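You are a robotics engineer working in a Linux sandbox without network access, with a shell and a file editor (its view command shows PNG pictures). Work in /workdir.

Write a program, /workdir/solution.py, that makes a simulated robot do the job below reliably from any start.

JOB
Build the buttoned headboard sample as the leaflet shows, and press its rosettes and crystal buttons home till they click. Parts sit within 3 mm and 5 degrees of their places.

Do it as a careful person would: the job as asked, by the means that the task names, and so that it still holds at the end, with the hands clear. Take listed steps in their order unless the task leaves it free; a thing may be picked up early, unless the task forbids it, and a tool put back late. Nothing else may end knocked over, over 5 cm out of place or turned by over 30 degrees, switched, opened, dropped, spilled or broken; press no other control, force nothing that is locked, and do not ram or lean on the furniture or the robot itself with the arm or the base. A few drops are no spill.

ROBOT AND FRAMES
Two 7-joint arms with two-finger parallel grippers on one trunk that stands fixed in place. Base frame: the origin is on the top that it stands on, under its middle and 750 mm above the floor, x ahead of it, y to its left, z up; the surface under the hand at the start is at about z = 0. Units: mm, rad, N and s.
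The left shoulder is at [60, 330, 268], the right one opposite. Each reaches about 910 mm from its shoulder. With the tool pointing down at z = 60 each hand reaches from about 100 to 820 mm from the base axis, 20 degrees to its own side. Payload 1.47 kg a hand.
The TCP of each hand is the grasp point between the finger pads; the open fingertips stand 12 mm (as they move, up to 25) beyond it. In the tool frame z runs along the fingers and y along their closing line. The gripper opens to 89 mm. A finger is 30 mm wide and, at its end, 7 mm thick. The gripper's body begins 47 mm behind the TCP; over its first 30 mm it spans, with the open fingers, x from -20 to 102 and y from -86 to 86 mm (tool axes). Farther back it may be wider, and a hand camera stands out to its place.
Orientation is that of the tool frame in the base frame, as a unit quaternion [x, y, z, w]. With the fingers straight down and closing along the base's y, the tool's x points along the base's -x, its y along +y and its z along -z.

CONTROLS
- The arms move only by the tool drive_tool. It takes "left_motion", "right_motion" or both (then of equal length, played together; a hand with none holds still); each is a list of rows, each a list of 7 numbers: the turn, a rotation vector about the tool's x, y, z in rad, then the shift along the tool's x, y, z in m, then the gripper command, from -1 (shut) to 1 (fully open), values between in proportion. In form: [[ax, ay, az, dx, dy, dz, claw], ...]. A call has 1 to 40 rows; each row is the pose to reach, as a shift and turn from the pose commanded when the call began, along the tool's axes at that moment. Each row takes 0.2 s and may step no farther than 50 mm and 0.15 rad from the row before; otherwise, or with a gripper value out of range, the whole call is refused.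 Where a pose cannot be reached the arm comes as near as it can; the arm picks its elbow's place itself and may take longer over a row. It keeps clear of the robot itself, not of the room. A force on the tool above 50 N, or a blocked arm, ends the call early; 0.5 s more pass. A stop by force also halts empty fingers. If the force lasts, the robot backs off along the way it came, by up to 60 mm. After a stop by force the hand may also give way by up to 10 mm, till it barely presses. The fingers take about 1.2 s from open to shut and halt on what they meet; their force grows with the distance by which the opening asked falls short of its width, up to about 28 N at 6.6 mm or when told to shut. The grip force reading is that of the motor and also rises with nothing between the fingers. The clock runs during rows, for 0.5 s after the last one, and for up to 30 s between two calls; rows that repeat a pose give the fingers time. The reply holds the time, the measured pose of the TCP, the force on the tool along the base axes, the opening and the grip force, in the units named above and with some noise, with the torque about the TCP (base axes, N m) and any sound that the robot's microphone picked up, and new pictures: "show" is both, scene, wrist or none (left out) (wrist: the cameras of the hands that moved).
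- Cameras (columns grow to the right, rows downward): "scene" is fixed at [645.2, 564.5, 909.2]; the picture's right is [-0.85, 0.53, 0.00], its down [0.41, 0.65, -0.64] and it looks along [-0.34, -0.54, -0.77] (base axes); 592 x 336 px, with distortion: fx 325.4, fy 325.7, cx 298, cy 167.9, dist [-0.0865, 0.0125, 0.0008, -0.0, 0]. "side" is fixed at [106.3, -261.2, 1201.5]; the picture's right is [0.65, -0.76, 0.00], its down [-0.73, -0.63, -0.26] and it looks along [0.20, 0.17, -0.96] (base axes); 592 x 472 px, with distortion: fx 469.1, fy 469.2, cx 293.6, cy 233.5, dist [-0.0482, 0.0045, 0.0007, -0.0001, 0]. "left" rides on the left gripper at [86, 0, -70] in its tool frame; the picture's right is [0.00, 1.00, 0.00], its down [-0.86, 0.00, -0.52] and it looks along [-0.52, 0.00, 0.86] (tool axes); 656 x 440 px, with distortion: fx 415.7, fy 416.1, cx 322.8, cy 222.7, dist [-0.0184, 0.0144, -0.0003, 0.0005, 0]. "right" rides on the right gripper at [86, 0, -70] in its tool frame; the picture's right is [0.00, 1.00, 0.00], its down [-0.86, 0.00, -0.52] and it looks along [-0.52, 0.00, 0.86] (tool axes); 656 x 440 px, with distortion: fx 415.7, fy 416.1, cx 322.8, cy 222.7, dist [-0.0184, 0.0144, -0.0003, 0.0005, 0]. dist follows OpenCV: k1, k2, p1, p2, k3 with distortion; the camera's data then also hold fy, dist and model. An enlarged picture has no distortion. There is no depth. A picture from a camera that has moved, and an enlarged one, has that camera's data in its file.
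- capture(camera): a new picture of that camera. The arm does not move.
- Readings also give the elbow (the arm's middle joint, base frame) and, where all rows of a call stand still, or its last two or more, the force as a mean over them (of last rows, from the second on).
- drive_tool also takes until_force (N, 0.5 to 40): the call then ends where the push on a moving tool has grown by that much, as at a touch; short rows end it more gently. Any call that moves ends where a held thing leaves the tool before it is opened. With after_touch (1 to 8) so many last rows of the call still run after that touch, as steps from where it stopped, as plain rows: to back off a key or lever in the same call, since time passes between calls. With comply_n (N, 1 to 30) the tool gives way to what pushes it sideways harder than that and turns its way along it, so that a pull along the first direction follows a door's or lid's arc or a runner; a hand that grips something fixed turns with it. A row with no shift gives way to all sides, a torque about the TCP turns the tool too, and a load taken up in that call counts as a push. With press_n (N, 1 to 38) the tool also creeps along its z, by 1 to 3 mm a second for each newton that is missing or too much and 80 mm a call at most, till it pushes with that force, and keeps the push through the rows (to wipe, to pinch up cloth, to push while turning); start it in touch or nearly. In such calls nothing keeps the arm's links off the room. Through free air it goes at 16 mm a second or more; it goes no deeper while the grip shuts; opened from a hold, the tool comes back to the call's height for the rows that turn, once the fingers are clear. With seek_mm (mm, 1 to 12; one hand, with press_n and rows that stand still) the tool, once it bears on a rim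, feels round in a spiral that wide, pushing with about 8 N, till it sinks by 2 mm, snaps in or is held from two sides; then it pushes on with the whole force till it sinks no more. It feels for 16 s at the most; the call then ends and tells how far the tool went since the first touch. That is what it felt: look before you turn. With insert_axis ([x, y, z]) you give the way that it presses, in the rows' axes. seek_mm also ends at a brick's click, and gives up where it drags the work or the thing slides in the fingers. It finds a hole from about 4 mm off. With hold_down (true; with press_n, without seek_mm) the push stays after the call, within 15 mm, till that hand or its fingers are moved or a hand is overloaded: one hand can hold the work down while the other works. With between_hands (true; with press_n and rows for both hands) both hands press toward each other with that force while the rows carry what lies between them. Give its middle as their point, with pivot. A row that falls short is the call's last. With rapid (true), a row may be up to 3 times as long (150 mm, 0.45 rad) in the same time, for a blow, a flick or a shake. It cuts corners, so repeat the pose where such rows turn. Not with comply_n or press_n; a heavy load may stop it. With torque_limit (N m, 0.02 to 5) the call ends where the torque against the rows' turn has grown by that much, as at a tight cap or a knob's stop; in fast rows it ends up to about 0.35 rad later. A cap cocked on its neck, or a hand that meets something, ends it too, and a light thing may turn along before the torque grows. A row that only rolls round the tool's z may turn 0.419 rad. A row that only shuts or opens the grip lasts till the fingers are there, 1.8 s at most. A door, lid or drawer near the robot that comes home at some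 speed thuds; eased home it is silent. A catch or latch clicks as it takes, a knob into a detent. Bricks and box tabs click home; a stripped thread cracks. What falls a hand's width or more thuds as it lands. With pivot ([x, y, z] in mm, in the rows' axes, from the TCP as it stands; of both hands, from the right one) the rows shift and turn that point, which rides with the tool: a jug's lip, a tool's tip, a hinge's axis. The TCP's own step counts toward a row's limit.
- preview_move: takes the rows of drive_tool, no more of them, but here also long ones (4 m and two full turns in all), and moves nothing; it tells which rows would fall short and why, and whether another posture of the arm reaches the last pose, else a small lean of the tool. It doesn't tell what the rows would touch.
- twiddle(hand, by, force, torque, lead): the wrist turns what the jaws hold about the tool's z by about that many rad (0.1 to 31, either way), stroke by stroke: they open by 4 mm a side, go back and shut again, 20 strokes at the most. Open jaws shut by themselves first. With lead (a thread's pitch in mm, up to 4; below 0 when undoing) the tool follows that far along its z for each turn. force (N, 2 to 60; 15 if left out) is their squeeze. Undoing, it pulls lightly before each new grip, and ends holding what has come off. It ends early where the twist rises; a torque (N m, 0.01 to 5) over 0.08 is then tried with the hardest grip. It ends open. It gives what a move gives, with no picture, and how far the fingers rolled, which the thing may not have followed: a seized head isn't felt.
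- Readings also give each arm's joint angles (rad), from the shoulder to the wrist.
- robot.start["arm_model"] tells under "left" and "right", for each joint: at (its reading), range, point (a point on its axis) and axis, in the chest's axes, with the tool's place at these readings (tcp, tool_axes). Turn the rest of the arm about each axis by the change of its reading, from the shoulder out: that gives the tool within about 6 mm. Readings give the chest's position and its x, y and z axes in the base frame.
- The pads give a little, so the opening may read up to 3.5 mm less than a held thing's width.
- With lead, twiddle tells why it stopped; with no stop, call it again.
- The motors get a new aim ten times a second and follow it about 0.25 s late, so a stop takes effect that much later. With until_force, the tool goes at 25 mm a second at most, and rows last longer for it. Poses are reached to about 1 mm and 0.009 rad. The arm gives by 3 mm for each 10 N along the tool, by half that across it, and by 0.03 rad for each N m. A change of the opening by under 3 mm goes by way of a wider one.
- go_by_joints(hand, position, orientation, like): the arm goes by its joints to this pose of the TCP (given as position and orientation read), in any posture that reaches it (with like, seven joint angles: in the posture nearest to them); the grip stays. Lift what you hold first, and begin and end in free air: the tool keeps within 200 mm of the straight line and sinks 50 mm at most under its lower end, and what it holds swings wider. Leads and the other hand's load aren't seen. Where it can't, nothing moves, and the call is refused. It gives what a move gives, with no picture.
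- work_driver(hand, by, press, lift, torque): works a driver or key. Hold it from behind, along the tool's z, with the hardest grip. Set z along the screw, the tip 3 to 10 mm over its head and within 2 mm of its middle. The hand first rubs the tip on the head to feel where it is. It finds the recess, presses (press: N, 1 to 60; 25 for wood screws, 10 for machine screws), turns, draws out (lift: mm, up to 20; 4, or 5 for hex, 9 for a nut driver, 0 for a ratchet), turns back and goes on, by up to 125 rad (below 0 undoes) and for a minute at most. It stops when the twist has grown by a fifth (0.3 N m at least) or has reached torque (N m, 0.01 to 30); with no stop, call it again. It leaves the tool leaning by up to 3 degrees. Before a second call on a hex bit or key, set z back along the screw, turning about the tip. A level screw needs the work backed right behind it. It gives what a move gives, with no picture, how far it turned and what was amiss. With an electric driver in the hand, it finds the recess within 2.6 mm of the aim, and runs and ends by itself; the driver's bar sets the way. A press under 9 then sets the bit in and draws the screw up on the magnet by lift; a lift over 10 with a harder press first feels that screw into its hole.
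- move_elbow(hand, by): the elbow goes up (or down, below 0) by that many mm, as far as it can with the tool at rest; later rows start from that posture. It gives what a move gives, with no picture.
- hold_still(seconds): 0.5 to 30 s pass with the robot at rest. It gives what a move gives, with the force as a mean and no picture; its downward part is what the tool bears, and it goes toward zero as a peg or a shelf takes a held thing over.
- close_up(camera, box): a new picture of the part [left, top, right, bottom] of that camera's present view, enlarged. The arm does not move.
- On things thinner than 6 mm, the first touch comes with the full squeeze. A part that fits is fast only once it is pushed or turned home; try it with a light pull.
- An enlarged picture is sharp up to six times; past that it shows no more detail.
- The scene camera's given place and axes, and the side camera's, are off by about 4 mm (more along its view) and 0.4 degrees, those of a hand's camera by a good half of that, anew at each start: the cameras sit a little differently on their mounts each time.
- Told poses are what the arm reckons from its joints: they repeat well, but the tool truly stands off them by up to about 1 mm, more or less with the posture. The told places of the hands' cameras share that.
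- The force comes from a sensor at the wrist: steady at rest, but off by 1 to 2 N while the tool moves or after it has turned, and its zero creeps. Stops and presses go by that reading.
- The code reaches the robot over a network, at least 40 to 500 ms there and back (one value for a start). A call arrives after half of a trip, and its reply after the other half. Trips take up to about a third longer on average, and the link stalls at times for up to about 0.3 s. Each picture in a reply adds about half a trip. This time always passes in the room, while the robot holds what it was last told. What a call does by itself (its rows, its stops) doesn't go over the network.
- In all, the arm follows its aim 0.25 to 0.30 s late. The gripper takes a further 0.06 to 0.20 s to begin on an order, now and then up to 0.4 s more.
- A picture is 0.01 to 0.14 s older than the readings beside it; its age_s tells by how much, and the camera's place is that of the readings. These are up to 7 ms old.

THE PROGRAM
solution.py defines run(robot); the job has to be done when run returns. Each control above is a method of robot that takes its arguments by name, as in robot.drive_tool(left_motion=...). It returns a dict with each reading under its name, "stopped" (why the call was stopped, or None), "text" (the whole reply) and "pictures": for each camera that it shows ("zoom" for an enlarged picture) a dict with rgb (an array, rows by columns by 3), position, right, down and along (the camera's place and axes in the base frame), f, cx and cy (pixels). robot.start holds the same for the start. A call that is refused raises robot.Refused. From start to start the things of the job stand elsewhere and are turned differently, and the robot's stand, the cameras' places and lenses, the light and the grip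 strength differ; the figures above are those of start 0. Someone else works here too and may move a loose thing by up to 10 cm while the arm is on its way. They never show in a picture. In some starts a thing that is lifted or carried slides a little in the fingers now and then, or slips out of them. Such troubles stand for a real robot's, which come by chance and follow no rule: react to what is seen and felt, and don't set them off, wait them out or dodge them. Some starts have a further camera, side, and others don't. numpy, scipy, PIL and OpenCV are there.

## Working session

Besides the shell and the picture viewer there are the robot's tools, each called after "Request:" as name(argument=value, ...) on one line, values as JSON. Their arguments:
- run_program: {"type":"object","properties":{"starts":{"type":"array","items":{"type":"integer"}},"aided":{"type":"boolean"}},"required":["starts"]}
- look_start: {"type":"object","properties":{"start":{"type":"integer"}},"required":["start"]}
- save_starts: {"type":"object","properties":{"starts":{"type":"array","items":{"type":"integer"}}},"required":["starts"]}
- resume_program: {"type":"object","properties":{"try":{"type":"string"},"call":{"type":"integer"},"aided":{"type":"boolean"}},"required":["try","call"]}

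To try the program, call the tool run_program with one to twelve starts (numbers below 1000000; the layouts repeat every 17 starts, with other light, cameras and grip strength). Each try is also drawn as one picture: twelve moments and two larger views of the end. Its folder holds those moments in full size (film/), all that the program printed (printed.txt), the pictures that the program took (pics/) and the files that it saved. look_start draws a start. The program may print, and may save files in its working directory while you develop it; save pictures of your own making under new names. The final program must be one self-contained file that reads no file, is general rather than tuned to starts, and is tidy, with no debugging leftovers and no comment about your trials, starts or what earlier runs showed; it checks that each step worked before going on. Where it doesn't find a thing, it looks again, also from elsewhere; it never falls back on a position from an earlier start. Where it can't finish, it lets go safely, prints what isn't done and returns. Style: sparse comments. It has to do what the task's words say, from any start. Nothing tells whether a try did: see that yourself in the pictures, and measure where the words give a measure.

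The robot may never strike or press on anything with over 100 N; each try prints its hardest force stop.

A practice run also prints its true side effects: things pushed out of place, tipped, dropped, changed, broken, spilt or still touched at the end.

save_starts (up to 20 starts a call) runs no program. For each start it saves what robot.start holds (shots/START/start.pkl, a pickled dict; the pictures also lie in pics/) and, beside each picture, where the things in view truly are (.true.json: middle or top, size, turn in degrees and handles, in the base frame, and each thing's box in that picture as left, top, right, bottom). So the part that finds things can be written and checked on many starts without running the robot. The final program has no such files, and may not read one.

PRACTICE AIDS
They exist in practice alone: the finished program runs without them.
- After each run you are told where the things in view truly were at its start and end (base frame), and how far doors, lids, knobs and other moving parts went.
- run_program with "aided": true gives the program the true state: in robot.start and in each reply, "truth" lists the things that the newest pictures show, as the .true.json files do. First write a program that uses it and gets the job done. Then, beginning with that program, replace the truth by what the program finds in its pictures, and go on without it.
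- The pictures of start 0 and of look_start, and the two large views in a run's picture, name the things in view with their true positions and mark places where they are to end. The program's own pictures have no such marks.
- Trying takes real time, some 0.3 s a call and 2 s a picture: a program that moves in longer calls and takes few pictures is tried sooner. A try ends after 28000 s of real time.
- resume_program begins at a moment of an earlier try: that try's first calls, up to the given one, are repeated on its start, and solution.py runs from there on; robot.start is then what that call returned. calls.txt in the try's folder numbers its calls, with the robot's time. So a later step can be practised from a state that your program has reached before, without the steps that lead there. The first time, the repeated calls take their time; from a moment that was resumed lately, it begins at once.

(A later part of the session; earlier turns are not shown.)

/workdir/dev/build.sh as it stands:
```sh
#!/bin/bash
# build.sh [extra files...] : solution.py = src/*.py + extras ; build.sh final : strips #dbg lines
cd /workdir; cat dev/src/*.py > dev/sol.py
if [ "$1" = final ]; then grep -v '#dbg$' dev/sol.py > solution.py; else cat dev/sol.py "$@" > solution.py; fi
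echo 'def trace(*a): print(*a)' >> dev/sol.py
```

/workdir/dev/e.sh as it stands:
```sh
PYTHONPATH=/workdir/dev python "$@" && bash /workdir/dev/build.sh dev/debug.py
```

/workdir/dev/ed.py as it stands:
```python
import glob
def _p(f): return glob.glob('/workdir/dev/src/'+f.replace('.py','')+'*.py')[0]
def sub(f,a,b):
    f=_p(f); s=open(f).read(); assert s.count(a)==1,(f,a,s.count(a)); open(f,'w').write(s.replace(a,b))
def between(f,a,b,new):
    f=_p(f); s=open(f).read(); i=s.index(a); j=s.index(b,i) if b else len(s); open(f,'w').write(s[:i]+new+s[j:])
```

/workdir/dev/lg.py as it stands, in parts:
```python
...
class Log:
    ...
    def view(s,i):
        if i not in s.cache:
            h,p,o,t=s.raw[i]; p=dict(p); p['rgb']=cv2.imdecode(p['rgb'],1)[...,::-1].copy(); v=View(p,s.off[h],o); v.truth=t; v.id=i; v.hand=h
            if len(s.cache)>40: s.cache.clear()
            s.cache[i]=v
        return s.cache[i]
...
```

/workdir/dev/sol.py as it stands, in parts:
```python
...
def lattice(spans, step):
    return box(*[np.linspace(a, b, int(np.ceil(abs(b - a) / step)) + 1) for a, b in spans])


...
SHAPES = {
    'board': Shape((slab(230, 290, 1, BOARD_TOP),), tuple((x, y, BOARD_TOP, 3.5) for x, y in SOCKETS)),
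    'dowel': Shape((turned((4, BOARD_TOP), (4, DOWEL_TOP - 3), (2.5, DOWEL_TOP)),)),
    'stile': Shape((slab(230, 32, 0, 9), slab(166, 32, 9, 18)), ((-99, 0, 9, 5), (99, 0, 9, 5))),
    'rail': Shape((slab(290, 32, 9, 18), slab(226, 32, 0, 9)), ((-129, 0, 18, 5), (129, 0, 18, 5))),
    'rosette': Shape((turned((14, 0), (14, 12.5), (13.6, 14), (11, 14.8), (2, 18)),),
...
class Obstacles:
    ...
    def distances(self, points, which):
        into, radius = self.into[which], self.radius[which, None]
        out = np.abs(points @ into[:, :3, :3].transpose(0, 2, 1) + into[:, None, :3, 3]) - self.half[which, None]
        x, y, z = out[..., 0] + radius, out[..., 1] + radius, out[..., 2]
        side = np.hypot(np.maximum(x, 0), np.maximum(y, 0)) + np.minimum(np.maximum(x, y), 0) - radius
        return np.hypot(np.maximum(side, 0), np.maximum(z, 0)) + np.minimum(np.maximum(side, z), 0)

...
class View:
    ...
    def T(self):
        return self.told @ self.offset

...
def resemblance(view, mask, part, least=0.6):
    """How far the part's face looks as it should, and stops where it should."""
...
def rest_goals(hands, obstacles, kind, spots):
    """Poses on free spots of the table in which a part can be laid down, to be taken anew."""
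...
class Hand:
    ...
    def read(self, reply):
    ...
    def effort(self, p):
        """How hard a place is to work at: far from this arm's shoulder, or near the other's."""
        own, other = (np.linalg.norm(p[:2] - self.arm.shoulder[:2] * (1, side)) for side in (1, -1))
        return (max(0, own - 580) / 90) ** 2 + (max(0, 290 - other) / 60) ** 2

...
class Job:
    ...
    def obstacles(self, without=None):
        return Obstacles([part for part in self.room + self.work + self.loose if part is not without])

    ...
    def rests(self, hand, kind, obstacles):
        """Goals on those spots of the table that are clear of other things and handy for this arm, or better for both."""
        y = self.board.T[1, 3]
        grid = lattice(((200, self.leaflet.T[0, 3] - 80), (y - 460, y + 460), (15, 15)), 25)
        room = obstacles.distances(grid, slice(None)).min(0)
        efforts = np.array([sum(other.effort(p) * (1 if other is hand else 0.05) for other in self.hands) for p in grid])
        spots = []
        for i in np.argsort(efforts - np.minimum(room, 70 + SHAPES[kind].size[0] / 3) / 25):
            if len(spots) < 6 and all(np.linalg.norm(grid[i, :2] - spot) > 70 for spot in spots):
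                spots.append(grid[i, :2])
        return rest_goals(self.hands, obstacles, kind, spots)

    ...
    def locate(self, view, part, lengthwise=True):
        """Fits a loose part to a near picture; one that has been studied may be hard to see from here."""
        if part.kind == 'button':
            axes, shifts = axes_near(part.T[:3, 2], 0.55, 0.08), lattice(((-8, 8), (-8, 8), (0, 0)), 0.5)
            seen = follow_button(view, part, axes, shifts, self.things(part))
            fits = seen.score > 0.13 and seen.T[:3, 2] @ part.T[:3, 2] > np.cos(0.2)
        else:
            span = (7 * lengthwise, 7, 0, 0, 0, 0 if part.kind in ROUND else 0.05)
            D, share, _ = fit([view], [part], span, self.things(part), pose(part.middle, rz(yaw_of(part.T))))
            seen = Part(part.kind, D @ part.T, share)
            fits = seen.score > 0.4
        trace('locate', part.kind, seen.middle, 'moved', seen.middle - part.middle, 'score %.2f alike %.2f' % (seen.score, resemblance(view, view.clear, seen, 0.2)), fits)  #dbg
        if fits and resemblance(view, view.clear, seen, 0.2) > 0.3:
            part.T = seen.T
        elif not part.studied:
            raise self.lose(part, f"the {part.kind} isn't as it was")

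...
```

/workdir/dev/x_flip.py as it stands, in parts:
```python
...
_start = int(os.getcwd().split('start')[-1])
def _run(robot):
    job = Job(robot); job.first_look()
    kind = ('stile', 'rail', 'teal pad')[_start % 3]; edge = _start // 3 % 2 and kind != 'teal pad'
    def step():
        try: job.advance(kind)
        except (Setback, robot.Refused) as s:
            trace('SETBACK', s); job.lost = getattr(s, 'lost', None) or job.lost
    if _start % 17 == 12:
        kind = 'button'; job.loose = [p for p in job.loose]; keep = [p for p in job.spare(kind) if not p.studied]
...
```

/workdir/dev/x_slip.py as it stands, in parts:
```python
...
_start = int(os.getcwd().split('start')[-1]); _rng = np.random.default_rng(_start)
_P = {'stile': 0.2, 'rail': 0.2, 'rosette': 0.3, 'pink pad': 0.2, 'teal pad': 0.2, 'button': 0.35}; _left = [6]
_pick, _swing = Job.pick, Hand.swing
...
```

Request:
run_program(starts=[2,3,4,10,12,29], aided=true)

```text
start 2: the program ran to its end; ended at 418 s after 176 calls; force stops 0; side effects: none; picture: runs/023_start2/film.png
truly, at the start (base frame, mm): plywood backboard middle [373.0, 238.0, 24.0], turned -91.0 degrees; short stile middle [345.0, 55.0, 9.0], turned 0.0 degrees; long rail middle [320.0, -71.0, 9.0], turned 0.0 degrees; short stile middle [404.0, -245.0, 9.0], turned -160.0 degrees; long rail middle [295.0, -123.0, 9.0], turned -1.0 degrees; pink velvet pad middle [288.0, 519.0, 13.0], turned -77.0 degrees; teal velvet pad middle [49.0, 457.0, 13.0], turned -72.0 degrees; teal velvet pad middle [461.0, 745.0, 13.0], turned -77.0 degrees; pink velvet pad middle [439.0, 504.0, 13.0], turned -180.0 degrees; corner rosette middle [277.0, 660.0, 9.0], turned -124.0 degrees; corner rosette middle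 [601.0, 599.0, 9.0], turned -14.0 degrees; corner rosette middle [249.0, 775.0, 9.0], turned 23.0 degrees; corner rosette middle [533.0, 552.0, 9.0], turned -117.0 degrees; crystal stud button middle [49.0, 551.0, 25.0], turned 25.0 degrees; crystal stud button middle [200.0, 430.0, 25.0], turned -52.0 degrees; crystal stud button middle [205.0, 231.0, 23.0], turned -19.0 degrees
truly, at the end (base frame, mm): plywood backboard middle [373.0, 238.0, 24.0], turned -91.0 degrees; short stile middle [345.0, 55.0, 9.0], turned 0.0 degrees; long rail middle [320.0, -71.0, 9.0], turned 0.0 degrees; short stile middle [404.0, -245.0, 9.0], turned -160.0 degrees; long rail middle [295.0, -123.0, 9.0], turned -1.0 degrees; pink velvet pad middle [288.0, 519.0, 13.0], turned -77.0 degrees; teal velvet pad middle [49.0, 457.0, 13.0], turned -72.0 degrees; teal velvet pad middle [264.0, -83.0, 45.0], turned 16.0 degrees; pink velvet pad middle [439.0, 504.0, 13.0], turned -180.0 degrees; corner rosette middle [277.0, 660.0, 9.0], turned -124.0 degrees; corner rosette middle [601.0, 599.0, 9.0], turned -14.0 degrees; corner rosette middle [249.0, 775.0, 9.0], turned 23.0 degrees; corner rosette middle [533.0, 552.0, 9.0], turned -117.0 degrees; crystal stud button middle [49.0, 551.0, 25.0], turned 25.0 degrees; crystal stud button middle [200.0, 430.0, 25.0], turned -52.0 degrees; crystal stud button middle [205.0, 231.0, 23.0], turned -19.0 degrees

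start 3: the program crashed; ended at 189 s after 86 calls; force stops 0; side effects: hb stile1 is still touched; picture: runs/023_start3/film.png
truly, at the start (base frame, mm): plywood backboard middle [390.0, 145.0, 24.0], turned -88.0 degrees; short stile middle [399.0, -83.0, 9.0], turned 0.0 degrees; long rail middle [348.0, -336.0, 9.0], turned 13.0 degrees; short stile middle [404.0, -136.0, 9.0], turned 180.0 degrees; long rail middle [341.0, -215.0, 9.0], turned -176.0 degrees; pink velvet pad middle [320.0, 400.0, 13.0], turned 1.0 degrees; teal velvet pad middle [46.0, 472.0, 13.0], turned -177.0 degrees; teal velvet pad middle [403.0, 422.0, 13.0], turned 5.0 degrees; pink velvet pad middle [571.0, 518.0, 13.0], turned 170.0 degrees; corner rosette middle [223.0, 364.0, 9.0], turned 43.0 degrees; corner rosette middle [482.0, 511.0, 9.0], turned 37.0 degrees; corner rosette middle [483.0, 370.0, 9.0], turned 127.0 degrees; corner rosette middle [244.0, 511.0, 9.0], turned -2.0 degrees; crystal stud button middle [160.0, 393.0, 25.0], turned -52.0 degrees; crystal stud button middle [148.0, 176.0, 25.0], turned 40.0 degrees; crystal stud button middle [230.0, 196.0, 31.0], turned 90.0 degrees
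truly, at the end (base frame, mm): plywood backboard middle [390.0, 145.0, 24.0], turned -88.0 degrees; short stile middle [399.0, -83.0, 9.0], turned 0.0 degrees; long rail middle [348.0, -336.0, 9.0], turned 13.0 degrees; short stile middle [404.0, -136.0, 141.0], turned 180.0 degrees; long rail middle [341.0, -215.0, 9.0], turned -176.0 degrees; pink velvet pad middle [320.0, 400.0, 13.0], turned 1.0 degrees; teal velvet pad middle [46.0, 472.0, 13.0], turned -177.0 degrees; teal velvet pad middle [403.0, 422.0, 13.0], turned 5.0 degrees; pink velvet pad middle [571.0, 518.0, 13.0], turned 170.0 degrees; corner rosette middle [223.0, 364.0, 9.0], turned 43.0 degrees; corner rosette middle [482.0, 511.0, 9.0], turned 37.0 degrees; corner rosette middle [483.0, 370.0, 9.0], turned 127.0 degrees; corner rosette middle [244.0, 511.0, 9.0], turned -2.0 degrees; crystal stud button middle [160.0, 393.0, 25.0], turned -52.0 degrees; crystal stud button middle [148.0, 176.0, 25.0], turned 40.0 degrees; crystal stud button middle [230.0, 196.0, 31.0], turned 90.0 degrees
Traceback (most recent call last):
  File "solution.py", line 2057, in run
    _run(_Spy(robot)); print('cpu %.0f' % (time.process_time() - t0))
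    ~~~~^^^^^^^^^^^^^
  File "solution.py", line 2090, in _run
    goal, _ = job.carry(hand, job.rests(kind, obstacles), obstacles, 60)
                              ~~~~~~~~~^^^^^^^^^^^^^^^^^
TypeError: Job.rests() missing 1 required positional argument: 'obstacles'

start 4: the program crashed; ended at 181 s after 89 calls; force stops 0; side effects: hb rail0 is still touched; picture: runs/023_start4/film.png
truly, at the start (base frame, mm): plywood backboard middle [454.0, 7.0, 24.0], turned -95.0 degrees; short stile middle [441.0, -196.0, 9.0], turned -6.0 degrees; long rail middle [431.0, -330.0, 9.0], turned -178.0 degrees; short stile middle [466.0, -263.0, 9.0], turned -2.0 degrees; long rail middle [452.0, -389.0, 9.0], turned 2.0 degrees; pink velvet pad middle [364.0, 305.0, 13.0], turned -6.0 degrees; teal velvet pad middle [187.0, 209.0, 13.0], turned -12.0 degrees; teal velvet pad middle [509.0, 263.0, 13.0], turned 175.0 degrees; pink velvet pad middle [656.0, 305.0, 13.0], turned 174.0 degrees; corner rosette middle [446.0, 456.0, 9.0], turned -20.0 degrees; corner rosette middle [555.0, 424.0, 9.0], turned -35.0 degrees; corner rosette middle [278.0, 272.0, 9.0], turned 20.0 degrees; corner rosette middle [317.0, 529.0, 9.0], turned -75.0 degrees; crystal stud button middle [288.0, 141.0, 31.0], turned 89.0 degrees; crystal stud button middle [172.0, -91.0, 25.0], turned -177.0 degrees; crystal stud button middle [215.0, -140.0, 25.0], turned 4.0 degrees
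truly, at the end (base frame, mm): plywood backboard middle [454.0, 7.0, 24.0], turned -95.0 degrees; short stile middle [441.0, -196.0, 9.0], turned -6.0 degrees; long rail middle [431.0, -330.0, 142.0], turned -178.0 degrees; short stile middle [466.0, -263.0, 9.0], turned -2.0 degrees; long rail middle [452.0, -389.0, 9.0], turned 2.0 degrees; pink velvet pad middle [364.0, 305.0, 13.0], turned -6.0 degrees; teal velvet pad middle [187.0, 209.0, 13.0], turned -12.0 degrees; teal velvet pad middle [509.0, 263.0, 13.0], turned 175.0 degrees; pink velvet pad middle [656.0, 305.0, 13.0], turned 174.0 degrees; corner rosette middle [446.0, 456.0, 9.0], turned -20.0 degrees; corner rosette middle [555.0, 424.0, 9.0], turned -35.0 degrees; corner rosette middle [278.0, 272.0, 9.0], turned 20.0 degrees; corner rosette middle [317.0, 529.0, 9.0], turned -75.0 degrees; crystal stud button middle [288.0, 141.0, 31.0], turned 89.0 degrees; crystal stud button middle [172.0, -91.0, 25.0], turned -177.0 degrees; crystal stud button middle [215.0, -140.0, 25.0], turned 4.0 degrees
Traceback (most recent call last):
  File "solution.py", line 2057, in run
    _run(_Spy(robot)); print('cpu %.0f' % (time.process_time() - t0))
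    ~~~~^^^^^^^^^^^^^
  File "solution.py", line 2090, in _run
    goal, _ = job.carry(hand, job.rests(kind, obstacles), obstacles, 60)
                              ~~~~~~~~~^^^^^^^^^^^^^^^^^
TypeError: Job.rests() missing 1 required positional argument: 'obstacles'

start 10: the program crashed; ended at 204 s after 90 calls; force stops 0; side effects: hb rail1 is still touched; picture: runs/023_start10/film.png
truly, at the start (base frame, mm): plywood backboard middle [467.0, 9.0, 24.0], turned -85.0 degrees; short stile middle [452.0, -201.0, 9.0], turned -4.0 degrees; long rail middle [442.0, -317.0, 9.0], turned 3.0 degrees; short stile middle [445.0, -258.0, 9.0], turned 0.0 degrees; long rail middle [413.0, -444.0, 9.0], turned 171.0 degrees; pink velvet pad middle [156.0, 39.0, 13.0], turned 13.0 degrees; teal velvet pad middle [319.0, 297.0, 13.0], turned -132.0 degrees; teal velvet pad middle [456.0, 273.0, 13.0], turned 6.0 degrees; pink velvet pad middle [540.0, 283.0, 13.0], turned -2.0 degrees; corner rosette middle [339.0, 520.0, 9.0], turned 147.0 degrees; corner rosette middle [649.0, 294.0, 9.0], turned -114.0 degrees; corner rosette middle [389.0, 469.0, 9.0], turned -7.0 degrees; corner rosette middle [465.0, 511.0, 9.0], turned -25.0 degrees; crystal stud button middle [172.0, 254.0, 25.0], turned -56.0 degrees; crystal stud button middle [303.0, 118.0, 23.0], turned -173.0 degrees; crystal stud button middle [279.0, 55.0, 31.0], turned 90.0 degrees
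truly, at the end (base frame, mm): plywood backboard middle [467.0, 9.0, 24.0], turned -85.0 degrees; short stile middle [452.0, -201.0, 9.0], turned -4.0 degrees; long rail middle [442.0, -317.0, 9.0], turned 3.0 degrees; short stile middle [445.0, -258.0, 9.0], turned 0.0 degrees; long rail middle [414.0, -444.0, 142.0], turned 171.0 degrees; pink velvet pad middle [156.0, 39.0, 13.0], turned 13.0 degrees; teal velvet pad middle [319.0, 297.0, 13.0], turned -132.0 degrees; teal velvet pad middle [456.0, 273.0, 13.0], turned 6.0 degrees; pink velvet pad middle [540.0, 283.0, 13.0], turned -2.0 degrees; corner rosette middle [339.0, 520.0, 9.0], turned 147.0 degrees; corner rosette middle [649.0, 294.0, 9.0], turned -114.0 degrees; corner rosette middle [389.0, 469.0, 9.0], turned -7.0 degrees; corner rosette middle [465.0, 511.0, 9.0], turned -25.0 degrees; crystal stud button middle [172.0, 254.0, 25.0], turned -56.0 degrees; crystal stud button middle [303.0, 118.0, 23.0], turned -173.0 degrees; crystal stud button middle [279.0, 55.0, 31.0], turned 90.0 degrees
Traceback (most recent call last):
  File "solution.py", line 2057, in run
    _run(_Spy(robot)); print('cpu %.0f' % (time.process_time() - t0))
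    ~~~~^^^^^^^^^^^^^
  File "solution.py", line 2090, in _run
    goal, _ = job.carry(hand, job.rests(kind, obstacles), obstacles, 60)
                              ~~~~~~~~~^^^^^^^^^^^^^^^^^
TypeError: Job.rests() missing 1 required positional argument: 'obstacles'

start 12: the program ran to its end; ended at 680 s after 264 calls; force stops 0; side effects: none; picture: runs/023_start12/film.png
truly, at the start (base frame, mm): plywood backboard middle [465.0, -6.0, 24.0], turned -85.0 degrees; short stile middle [435.0, -194.0, 9.0], turned 1.0 degrees; long rail middle [415.0, -324.0, 9.0], turned -2.0 degrees; short stile middle [312.0, -262.0, 9.0], turned 2.0 degrees; long rail middle [414.0, -442.0, 9.0], turned -170.0 degrees; pink velvet pad middle [365.0, 257.0, 13.0], turned 5.0 degrees; teal velvet pad middle [280.0, 275.0, 13.0], turned 0.0 degrees; teal velvet pad middle [457.0, 248.0, 13.0], turned -3.0 degrees; pink velvet pad middle [541.0, 275.0, 13.0], turned 0.0 degrees; corner rosette middle [739.0, 268.0, 9.0], turned 83.0 degrees; corner rosette middle [660.0, 402.0, 9.0], turned -103.0 degrees; corner rosette middle [178.0, 361.0, 9.0], turned 86.0 degrees; corner rosette middle [560.0, 459.0, 9.0], turned 54.0 degrees; crystal stud button middle [131.0, 206.0, 25.0], turned 159.0 degrees; crystal stud button middle [313.0, 100.0, 15.0], turned 8.0 degrees; crystal stud button middle [217.0, 42.0, 25.0], turned 20.0 degrees
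truly, at the end (base frame, mm): plywood backboard middle [465.0, -6.0, 24.0], turned -85.0 degrees; short stile middle [435.0, -194.0, 9.0], turned 1.0 degrees; long rail middle [415.0, -324.0, 9.0], turned -2.0 degrees; short stile middle [312.0, -262.0, 9.0], turned 2.0 degrees; long rail middle [414.0, -442.0, 9.0], turned -170.0 degrees; pink velvet pad middle [299.0, 329.0, 13.0], turned -150.0 degrees; teal velvet pad middle [423.0, 453.0, 13.0], turned -90.0 degrees; teal velvet pad middle [457.0, 248.0, 13.0], turned -3.0 degrees; pink velvet pad middle [541.0, 275.0, 13.0], turned 0.0 degrees; corner rosette middle [739.0, 268.0, 9.0], turned 83.0 degrees; corner rosette middle [660.0, 402.0, 9.0], turned -103.0 degrees; corner rosette middle [178.0, 361.0, 9.0], turned 86.0 degrees; corner rosette middle [560.0, 459.0, 9.0], turned 54.0 degrees; crystal stud button middle [131.0, 206.0, 25.0], turned 159.0 degrees; crystal stud button middle [297.0, 203.0, 23.0], turned -156.0 degrees; crystal stud button middle [217.0, 42.0, 25.0], turned 20.0 degrees

start 29: the program ran to its end; ended at 852 s after 320 calls; force stops 0; side effects: none; picture: runs/023_start29/film.png
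truly, at the start (base frame, mm): plywood backboard middle [465.0, -6.0, 24.0], turned -85.0 degrees; short stile middle [435.0, -194.0, 9.0], turned 1.0 degrees; long rail middle [415.0, -324.0, 9.0], turned -2.0 degrees; short stile middle [312.0, -262.0, 9.0], turned 2.0 degrees; long rail middle [414.0, -442.0, 9.0], turned -170.0 degrees; pink velvet pad middle [365.0, 257.0, 13.0], turned 5.0 degrees; teal velvet pad middle [280.0, 275.0, 13.0], turned 0.0 degrees; teal velvet pad middle [457.0, 248.0, 13.0], turned -3.0 degrees; pink velvet pad middle [541.0, 275.0, 13.0], turned 0.0 degrees; corner rosette middle [739.0, 268.0, 9.0], turned 83.0 degrees; corner rosette middle [660.0, 402.0, 9.0], turned -103.0 degrees; corner rosette middle [178.0, 361.0, 9.0], turned 86.0 degrees; corner rosette middle [560.0, 459.0, 9.0], turned 54.0 degrees; crystal stud button middle [131.0, 206.0, 25.0], turned 159.0 degrees; crystal stud button middle [313.0, 100.0, 15.0], turned 8.0 degrees; crystal stud button middle [217.0, 42.0, 25.0], turned 20.0 degrees
truly, at the end (base frame, mm): plywood backboard middle [465.0, -6.0, 24.0], turned -85.0 degrees; short stile middle [435.0, -194.0, 9.0], turned 1.0 degrees; long rail middle [415.0, -324.0, 9.0], turned -2.0 degrees; short stile middle [312.0, -262.0, 9.0], turned 2.0 degrees; long rail middle [414.0, -442.0, 9.0], turned -170.0 degrees; pink velvet pad middle [299.0, 329.0, 13.0], turned -150.0 degrees; teal velvet pad middle [423.0, 456.0, 13.0], turned -90.0 degrees; teal velvet pad middle [457.0, 248.0, 13.0], turned -3.0 degrees; pink velvet pad middle [541.0, 275.0, 13.0], turned 0.0 degrees; corner rosette middle [739.0, 268.0, 9.0], turned 83.0 degrees; corner rosette middle [660.0, 402.0, 9.0], turned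 -103.0 degrees; corner rosette middle [178.0, 361.0, 9.0], turned 86.0 degrees; corner rosette middle [560.0, 459.0, 9.0], turned 54.0 degrees; crystal stud button middle [131.0, 206.0, 25.0], turned 159.0 degrees; crystal stud button middle [152.0, 224.0, 23.0], turned -106.0 degrees; crystal stud button middle [217.0, 42.0, 25.0], turned 20.0 degrees
```

```bash
cd /workdir; sed -i 's/job.rests(kind, obstacles)/job.rests(hand, kind, obstacles)/' dev/x_flip.py; for s in 2 12 29; do echo "=== $s"; grep -v -E '^\[[0-9]+\] +(calibrated|survey|board|at grasp|fingers|via|follow|locate|swung|round)' runs/023_start$s/trace.txt | cut -c1-200 | head -70; done
```

```text
=== 2
[67] pick left teal pad [459.4 745.7  12.5] cost 1.2 tilt 0.00 lean 0.00 56.0 72.0 [-0.8  0.4  0.   1.7 -0.   1.   2.6]
[80] meeting left [379.9 -63.2 320. ] [-0. -1.  0.] [ 0.2 -0.1  0.3  2.5  2.   1.3 -0.8] [-0.2 -0.4 -0.3  2.8  1.2  1.8 -0.8] cost -1.0
[86] offered [-0.1 -4.9 -0.1] [-12.7 -57.4  10. ] share 0.65
[89] taken 56.4 [ 0.1 -0.3 -0.7] [0.4 0.2 1. ]
[91] PREPARED teal pad 0
[91] state 0 [] [False, True]
[94] set down teal pad [389.1 -74.7 280.6] lean 0.01 slant 0.00
[98] state 1 [] [False, False]
[115] suspects teal pad [(array([387.6, -76.2,  30.5]), 0.93)]
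[124]    long [0.64, 0, 0.74, 0.3] [1.0, 1.0, 1.0, 1.0]
[124] study teal pad [387.6 -76.2  30.5] 0.93 -> [388.4 -74.5  30.5] lean 3.14 low 17.8 score 0.74 True 4
[124] state 2 [(array([388.4, -74.5,  30.5]), -2)] [False, False]
[124] pick left teal pad [388.4 -74.5  30.5] cost 1.2 tilt 0.01 lean 3.14 56.0 72.0 [ 0.8  0.3  0.1  1.8 -0.   1.   2.5]
[135] meeting left [410.2 -63.2 240. ] [-0. -1.  0.] [0.3 0.1 0.2 2.4 1.9 1.3 2.1] [ 0.6 -0.1 -1.   2.7  1.2  1.7  2.1] cost -1.0
[139] offered [-0.7 -2.3 -0.5] [-0.1 34.9 -1. ] share 0.81
[142] taken 56.0 [0. 0. 0.] [ 0.3 -0.4 -0.6]
[144] state 3 [] [False, True]
[146] set down teal pad [262.9 -83.7 281. ] lean 0.00 slant 0.00
[150] state 4 [] [False, False]
[166] suspects teal pad [(array([261.4, -79.2,  30.5]), 0.85)]
[175]    long [0.77, 0.32, 0.71, 0.34] [1.0, 1.0, 1.0, 1.0]
[175] study teal pad [261.4 -79.2  30.5] 0.85 -> [264.5 -82.7  44.7] lean 0.24 low 12.1 score 0.77 True 4
[175] state 5 [(array([264.5, -82.7,  44.7]), 0)] [False, False]
cpu 33
=== 12
[76]   found button [216.9  42.6  40.2] 0.44 True
[76]   found button [221.7 -87.1  40.2] 0.42 True
[76] suspects button [(array([320. ,  85.9,  10.2]), 0.64), (array([ 767. , -169.1,   52.2]), 0.6), (array([236. , -85.1,  10.2]), 0.57), (array([317. , 115.9,  10.2]), 0.53)]
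[85] study button [320.   88.9  10.2] 0.67 -> [315.8  86.2  14.9] lean 1.55 low -0.1 score 0.64 True 4
[86] sweep left [315.8  86.2  14.9] [317.8  58.1  35.1] [ 2.8 80.   0. ]
[92] swept [320.6 138.2  35.4] None
[104] suspects button [(array([314.6, 168.3,  10.2]), 0.64), (array([206.6, -17.7,  52.2]), 0.51), (array([131.6, 207.3,  10.2]), 0.5), (array([203.6,  42.3,  52.2]), 0.48)]
[113] study button [317.6 168.3  10.2] 0.68 -> [316.5 164.8  15.4] lean 1.23 low -0.8 score 0.65 True 4
[114] pick left teal pad [278.9 275.   12.5] cost 2.6 tilt 0.00 lean 0.00 56.0 67.0 [ 0.3 -0.9 -0.   2.9 -0.   1.1  1.8]
[129] in hand teal pad (array([ 0.6,  0.2, -0.2]), array([-0.6,  4.2,  0.1]))
[129] set down teal pad [423.5 452.9  42. ] lean 0.00 slant 0.00
[145] suspects teal pad [(array([422. , 454.4,  12.5]), 0.98)]
[154]    long [0.8, 0, 0.68, 0.38] [1.0, 1.0, 1.0, 1.0]
[154] study teal pad [422.  454.4  12.5] 0.98 -> [423.1 453.4  13.5] lean 0.00 low 0.8 score 0.80 True 4
[154] pick left pink pad [364.3 256.7  12.5] cost 1.3 tilt 0.00 lean 0.00 56.0 72.0 [ 0.2 -0.5  0.   2.7  0.   0.9  1.9]
[167] in hand pink pad (array([ 0.6,  0.2, -0. ]), array([ 1.4,  5.3, -0.1]))
[167] set down pink pad [298.9 329.   42.3] lean 0.01 slant 0.00
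[185] suspects pink pad [(array([300.4, 330.5,  12.5]), 0.97)]
[194]    long [0.79, 0.33, 0.67, 0] [1.0, 1.0, 1.0, 1.0]
[194] study pink pad [300.4 330.5  12.5] 0.97 -> [299.  329.2  13.1] lean 0.00 low 0.4 score 0.79 True 4
[194] pick left button [316.5 164.8  15.4] cost 4.8 tilt 0.40 lean 1.23 30 46 [ 0.7 -0.1 -0.   2.3 -0.1  1.3 -0.9]
[207] in hand button (array([-0.1,  0.3, -0.1]), array([-0., -0., -0.]))
[207] set down button [224.9 230.4  46.4] lean 1.24 slant 0.34
[223] suspects button [(array([235.9,  40.4,  10.2]), 0.64), (array([229.9, 235.4,  10.2]), 0.6), (array([235.9, 142.4,  10.2]), 0.55), (array([259.9, 229.4,  52.2]), 0.55)]
[232] study button [235.9  34.4  10.2] 0.40 -> [251.2  27.4  32. ] lean 1.37 low 16.7 score 0.17 True 4
[241] study button [226.9 235.4  10.2] 0.67 -> [224.4 235.2  15.4] lean 1.22 low -1.0 score 0.61 True 4
[242] pick left button [224.4 235.2  15.4] cost 3.3 tilt 0.92 lean 1.22 30 46 [-0.7  0.1  0.9  2.3  0.1  1.7 -2.9]
[255] END would seat now
[258] in hand button (array([-0.2,  0.2, -0.5]), array([0., 0., 0.]))
[258] set down button [224.1 231.   71.2] lean 0.00 slant 0.29
cpu 135
=== 29
[76] suspects button [(array([320. ,  85.3,  10.2]), 0.66), (array([ -10. , -358.7,   10.2]), 0.59), (array([ 764. , -163.7,   52.2]), 0.58), (array([ 764. , -196.7,   52.2]), 0.51)]
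[85] study button [320.   88.3  10.2] 0.68 -> [315.   85.9  14.8] lean 1.55 low -0.2 score 0.60 True 4
[86] sweep left [315.   85.9  14.8] [317.   57.8  29.1] [ 2.8 80.   0. ]
[92] swept [320.4 137.4  28.9] None
[104] suspects button [(array([314.4, 161.5,  10.2]), 0.66), (array([338.4, 146.5,  40.2]), 0.56), (array([200.4, -12.5,  10.2]), 0.53), (array([230.4,  47.5,  10.2]), 0.51)]
[113] study button [317.4 164.5  10.2] 0.73 -> [316.7 163.6  14.8] lean 1.22 low -1.6 score 0.59 True 4
[114] pick left teal pad [280.3 274.6  12.5] cost 2.9 tilt 0.00 lean 0.00 56.0 67.0 [ 0.3 -0.9 -0.   2.9 -0.   1.1  1.8]
[128] in hand teal pad (array([1. , 0.1, 0. ]), array([3.3, 1.6, 4.7]))
[128] set down teal pad [422.4 455.4  42.4] lean 0.00 slant 0.01
[146] suspects teal pad [(array([423.9, 453.9,  12.5]), 0.98)]
[155]    long [0.76, 0, 0.7, 0.37] [1.0, 1.0, 1.0, 1.0]
[155] study teal pad [423.9 453.9  12.5] 0.98 -> [423.3 454.9  13.3] lean 0.00 low 0.5 score 0.76 True 4
[155] pick left pink pad [364.5 255.   12.5] cost 1.6 tilt 0.00 lean 0.00 56.0 72.0 [ 0.2 -0.5  0.   2.7  0.   0.9  1.9]
[168] in hand pink pad (array([ 1.4,  0.1, -0.4]), array([ 4.9,  5. , -0.7]))
[168] set down pink pad [324.  308.3  42.2] lean 0.01 slant 0.00
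[188] suspects pink pad [(array([322.5, 306.8,  12.5]), 0.98)]
[199]    long [0.71, 0.28, 0.66, 0.29] [1.0, 1.0, 1.0, 1.0]
[199] study pink pad [322.5 306.8  12.5] 0.98 -> [323.7 307.3  13. ] lean 0.00 low 0.2 score 0.71 True 4
[199] pick left pink pad [323.7 307.3  13. ] cost 1.5 tilt 0.00 lean 0.00 56.0 72.0 [ 0.1 -0.7 -0.   2.8 -0.   1.   1.7]
[206] SETBACK the hand met something on its way to the pink pad
[222] suspects pink pad [(array([364.4, 279.1,  12.5]), 0.97)]
[233]    long [0.69, 0.25, 0.64, 0.22] [1.0, 1.0, 1.0, 1.0]
[233] study pink pad [364.4 279.1  12.5] 0.97 -> [366.1 277.9  12.8] lean 0.01 low -0.5 score 0.69 True 4
[233] pick left pink pad [366.1 277.9  12.8] cost 1.3 tilt 0.00 lean 0.00 56.0 72.0 [ 0.1 -0.5  0.   2.7  0.   0.9 -1.5]
[246] in hand pink pad (array([-0.1,  0.1, -0.1]), array([ 7.4,  4.7, -1.2]))
[246] set down pink pad [298.7 328.7  41.8] lean 0.01 slant 0.00
[264] suspects pink pad [(array([300.2, 327.2,  12.5]), 0.98)]
[273]    long [0.76, 0.27, 0.64, 0.28] [1.0, 1.0, 1.0, 1.0]
[273] study pink pad [300.2 327.2  12.5] 0.98 -> [299.1 327.9  13.2] lean 0.01 low 0.2 score 0.76 True 4
[273] sweep left [316.7 163.6  14.8] [318.7 134.9  27.7] [ 1.4 40.   0. ]
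[278] swept [319.2 175.1  27.8] None
[288] suspects button [(array([319.2, 196.8,  10.2]), 0.81), (array([241.2,  49.8,  10.2]), 0.54), (array([220.2, 139.8,  10.2]), 0.54), (array([217.2,  40.8,  10.2]), 0.48)]
[297] study button [319.2 199.8  10.2] 0.79 -> [318.5 198.3  15.2] lean 1.23 low -1.0 score 0.51 True 4
[298] pick left button [318.5 198.3  15.2] cost 4.7 tilt 0.63 lean 1.23 30 46 [ 0.9 -0.  -0.1  2.3 -0.4  1.4  2.7]
[309] END would seat now
[309] refused [318.9 158.6 160.3] [ 0.8 -0.1  0.   2.3 -0.4  1.4  2.7] [258.4 210.  160. ] [ 0.5 -0.2  0.1  2.5  0.   1.5 -0. ]
[313] in hand button (array([ 0.6, -0.2,  0.9]), array([0., 0., 0.]))
[313] set down button [223.8 229.8  69.2] lean 0.01 slant 0.60
cpu 127
```

```bash
cd /workdir; grep -E '^\[(19[0-9]|20[0-9])\]' runs/023_start29/trace.txt | cut -c1-200; echo; grep -h -A8 -E 'pick .* lean (0\.[1-9]|[1-3]\.)' runs/02[0-3]_*/trace.txt | grep -E 'locate|pick' | cut -c1-130 | head -70
```

```text
[199]    long [0.71, 0.28, 0.66, 0.29] [1.0, 1.0, 1.0, 1.0]
[199] study pink pad [322.5 306.8  12.5] 0.98 -> [323.7 307.3  13. ] lean 0.00 low 0.2 score 0.71 True 4
[199] pick left pink pad [323.7 307.3  13. ] cost 1.5 tilt 0.00 lean 0.00 56.0 72.0 [ 0.1 -0.7 -0.   2.8 -0.   1.   1.7]
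[202] locate pink pad [323.9 307.6  13. ] moved [0.2 0.3 0. ] score 0.87 alike 1.00 True
[205] locate pink pad [331.7 307.1  13. ] moved [ 7.7 -0.5  0. ] score 0.12 alike 0.11 False
[206] SETBACK the hand met something on its way to the pink pad

[357] pick left rosette [ 82.9 229.5  13.7] cost 8.1 tilt 0.43 lean 1.48 28 39 [ 0.8 -0.2  0.   2.6 -3.  -1.1 -2.9]
[361] locate rosette [ 84.1 229.6  13.7] moved [1.2 0.1 0. ] score 0.82 alike 1.00 True
[364] locate rosette [ 83.6 229.6  13.7] moved [-0.5  0.   0. ] score 0.84 alike 1.00 True
[439] pick right button [297.7 119.6  36.9] cost 2.5 tilt 0.42 lean 0.42 30.0 46.0 [ 1.4  0.1 -0.1  2.1 -0.5  0.9 -1.4]
[442] locate button [297.7 119.3  36.9] moved [-0.  -0.2  0. ] score 0.26 alike 1.00 True
[445] locate button [297.5 118.9  36.6] moved [-0.2 -0.4 -0.2] score 0.25 alike 0.99 True
[630] pick right button [198.8 232.2  36.7] cost 4.6 tilt 0.11 lean 0.41 30.0 46.0 [ 1.4  0.4  0.   1.7 -0.1  1.   1.5]
[631] pick left button [198.8 232.2  36.7] cost 6.0 tilt 0.11 lean 0.41 30.0 46.0 [ 1.3 -0.6 -0.3  2.8  2.8 -0.9 -2. ]
[635] locate button [197.7 232.2  36.7] moved [-1.1 -0.1  0. ] score 0.24 alike 1.00 True
[638] locate button [197.7 231.9  36.7] moved [-0.  -0.3  0. ] score 0.25 alike 0.94 True
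[133] pick left stile [539.1 398.6   9.4] cost 1.0 tilt 0.01 lean 3.13 32.0 48.0 [-0.5  0.1  0.3  2.2 -0.   0.9  2.5]
[136] locate stile [539.1 398.8   9.4] moved [-0.   0.2  0. ] score 0.94 alike 1.00 True
[140] locate stile [540.  398.1   9.4] moved [ 0.8 -0.7  0. ] score 0.89 alike 1.00 True
[142] locate stile [540.1 398.4   9.4] moved [0.2 0.3 0. ] score 0.91 alike 0.98 True
[128] pick right teal pad [202.6 104.2  12.5] cost 1.1 tilt 0.01 lean 3.13 56.0 72.0 [ 0.7 -0.   0.6  2.3  0.   0.9 -2.4]
[131] locate teal pad [202.1 104.1  12.5] moved [-0.5 -0.1  0. ] score 0.88 alike 1.00 True
[134] locate teal pad [202.5 104.3  12.5] moved [0.4 0.2 0. ] score 0.89 alike 1.00 True
[194] pick left button [316.5 164.8  15.4] cost 4.8 tilt 0.40 lean 1.23 30 46 [ 0.7 -0.1 -0.   2.3 -0.1  1.3 -0.9]
[197] locate button [315.3 164.   15.4] moved [-1.2 -0.9  0. ] score 0.22 alike 0.73 True
[200] locate button [315.3 163.8  15.3] moved [ 0.  -0.1 -0.2] score 0.26 alike 0.74 True
[242] pick left button [224.4 235.2  15.4] cost 3.3 tilt 0.92 lean 1.22 30 46 [-0.7  0.1  0.9  2.3  0.1  1.7 -2.9]
[246] locate button [223.6 234.4  15.3] moved [-0.8 -0.8 -0. ] score 0.23 alike 0.99 True
[249] locate button [223.8 234.2  15.3] moved [ 0.1 -0.2 -0. ] score 0.23 alike 0.48 True
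[124] pick left teal pad [388.4 -74.5  30.5] cost 1.2 tilt 0.01 lean 3.14 56.0 72.0 [ 0.8  0.3  0.1  1.8 -0.   1.   2.5]
[128] locate teal pad [388.3 -74.5  30.5] moved [-0.1 -0.   0. ] score 0.89 alike 1.00 True
[131] locate teal pad [388.5 -74.4  30.5] moved [0.2 0.1 0. ] score 0.87 alike 1.00 True
[298] pick left button [318.5 198.3  15.2] cost 4.7 tilt 0.63 lean 1.23 30 46 [ 0.9 -0.  -0.1  2.3 -0.4  1.4  2.7]
[301] locate button [318.7 197.9  15.2] moved [ 0.2 -0.4  0. ] score 0.17 alike 0.96 True
[304] locate button [318.5 197.7  15.2] moved [-0.2 -0.2  0. ] score 0.19 alike 0.93 True
```

```bash
cd /workdir/dev; cat > /tmp/e1.py <<'EOF'
from ed import *
sub('j_', '''        if fits and resemblance(view, view.clear, seen, 0.2) > 0.3:
            part.T = seen.T
        elif not part.studied:
''', '''        alike = resemblance(view, view.clear, seen, 0.2) > 0.3
        if fits and alike:
            part.T = seen.T
        elif not (part.studied and (fits or alike)):
''')
between('j_', '''        y = self.board.T[1, 3]
        grid = lattice(((200''', '''        return rest_goals(''', '''        y, (length, width, _) = self.board.T[1, 3], SHAPES[kind].size
        grid = lattice(((200, self.leaflet.T[0, 3]), (y - 480, y + 480), (15, 15)), 25)
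        room = obstacles.distances(grid, slice(None)).min(0)
        efforts = np.array([sum(other.effort(p) * (1 if other is hand else 0.05) for other in self.hands) for p in grid])
        spots = []
        for i in np.argsort(efforts - np.minimum(room, 70 + length / 3) / 25):
            if len(spots) < 8 and room[i] > width / 2 + 33 and all(np.linalg.norm(grid[i, :2] - spot) > 70 for spot in spots):
                spots.append(grid[i, :2])
''')
EOF
bash e.sh /tmp/e1.py
python - <<'EOF'
s=open('x_flip.py').read()
s=s.replace("def _run(robot):","_whole = _run\ndef _run(robot):\n    if _start >= 17: return _whole(robot)")
open('x_flip.py','w').write(s)
s=open('x_slip.py').read()
s=s.replace("_left = [6]","_left = [6 * (_start >= 17)]")
open('x_slip.py','w').write(s)
EOF
bash build.sh dev/debug.py dev/x_flip.py dev/x_slip.py
```

```text
(no output)
```

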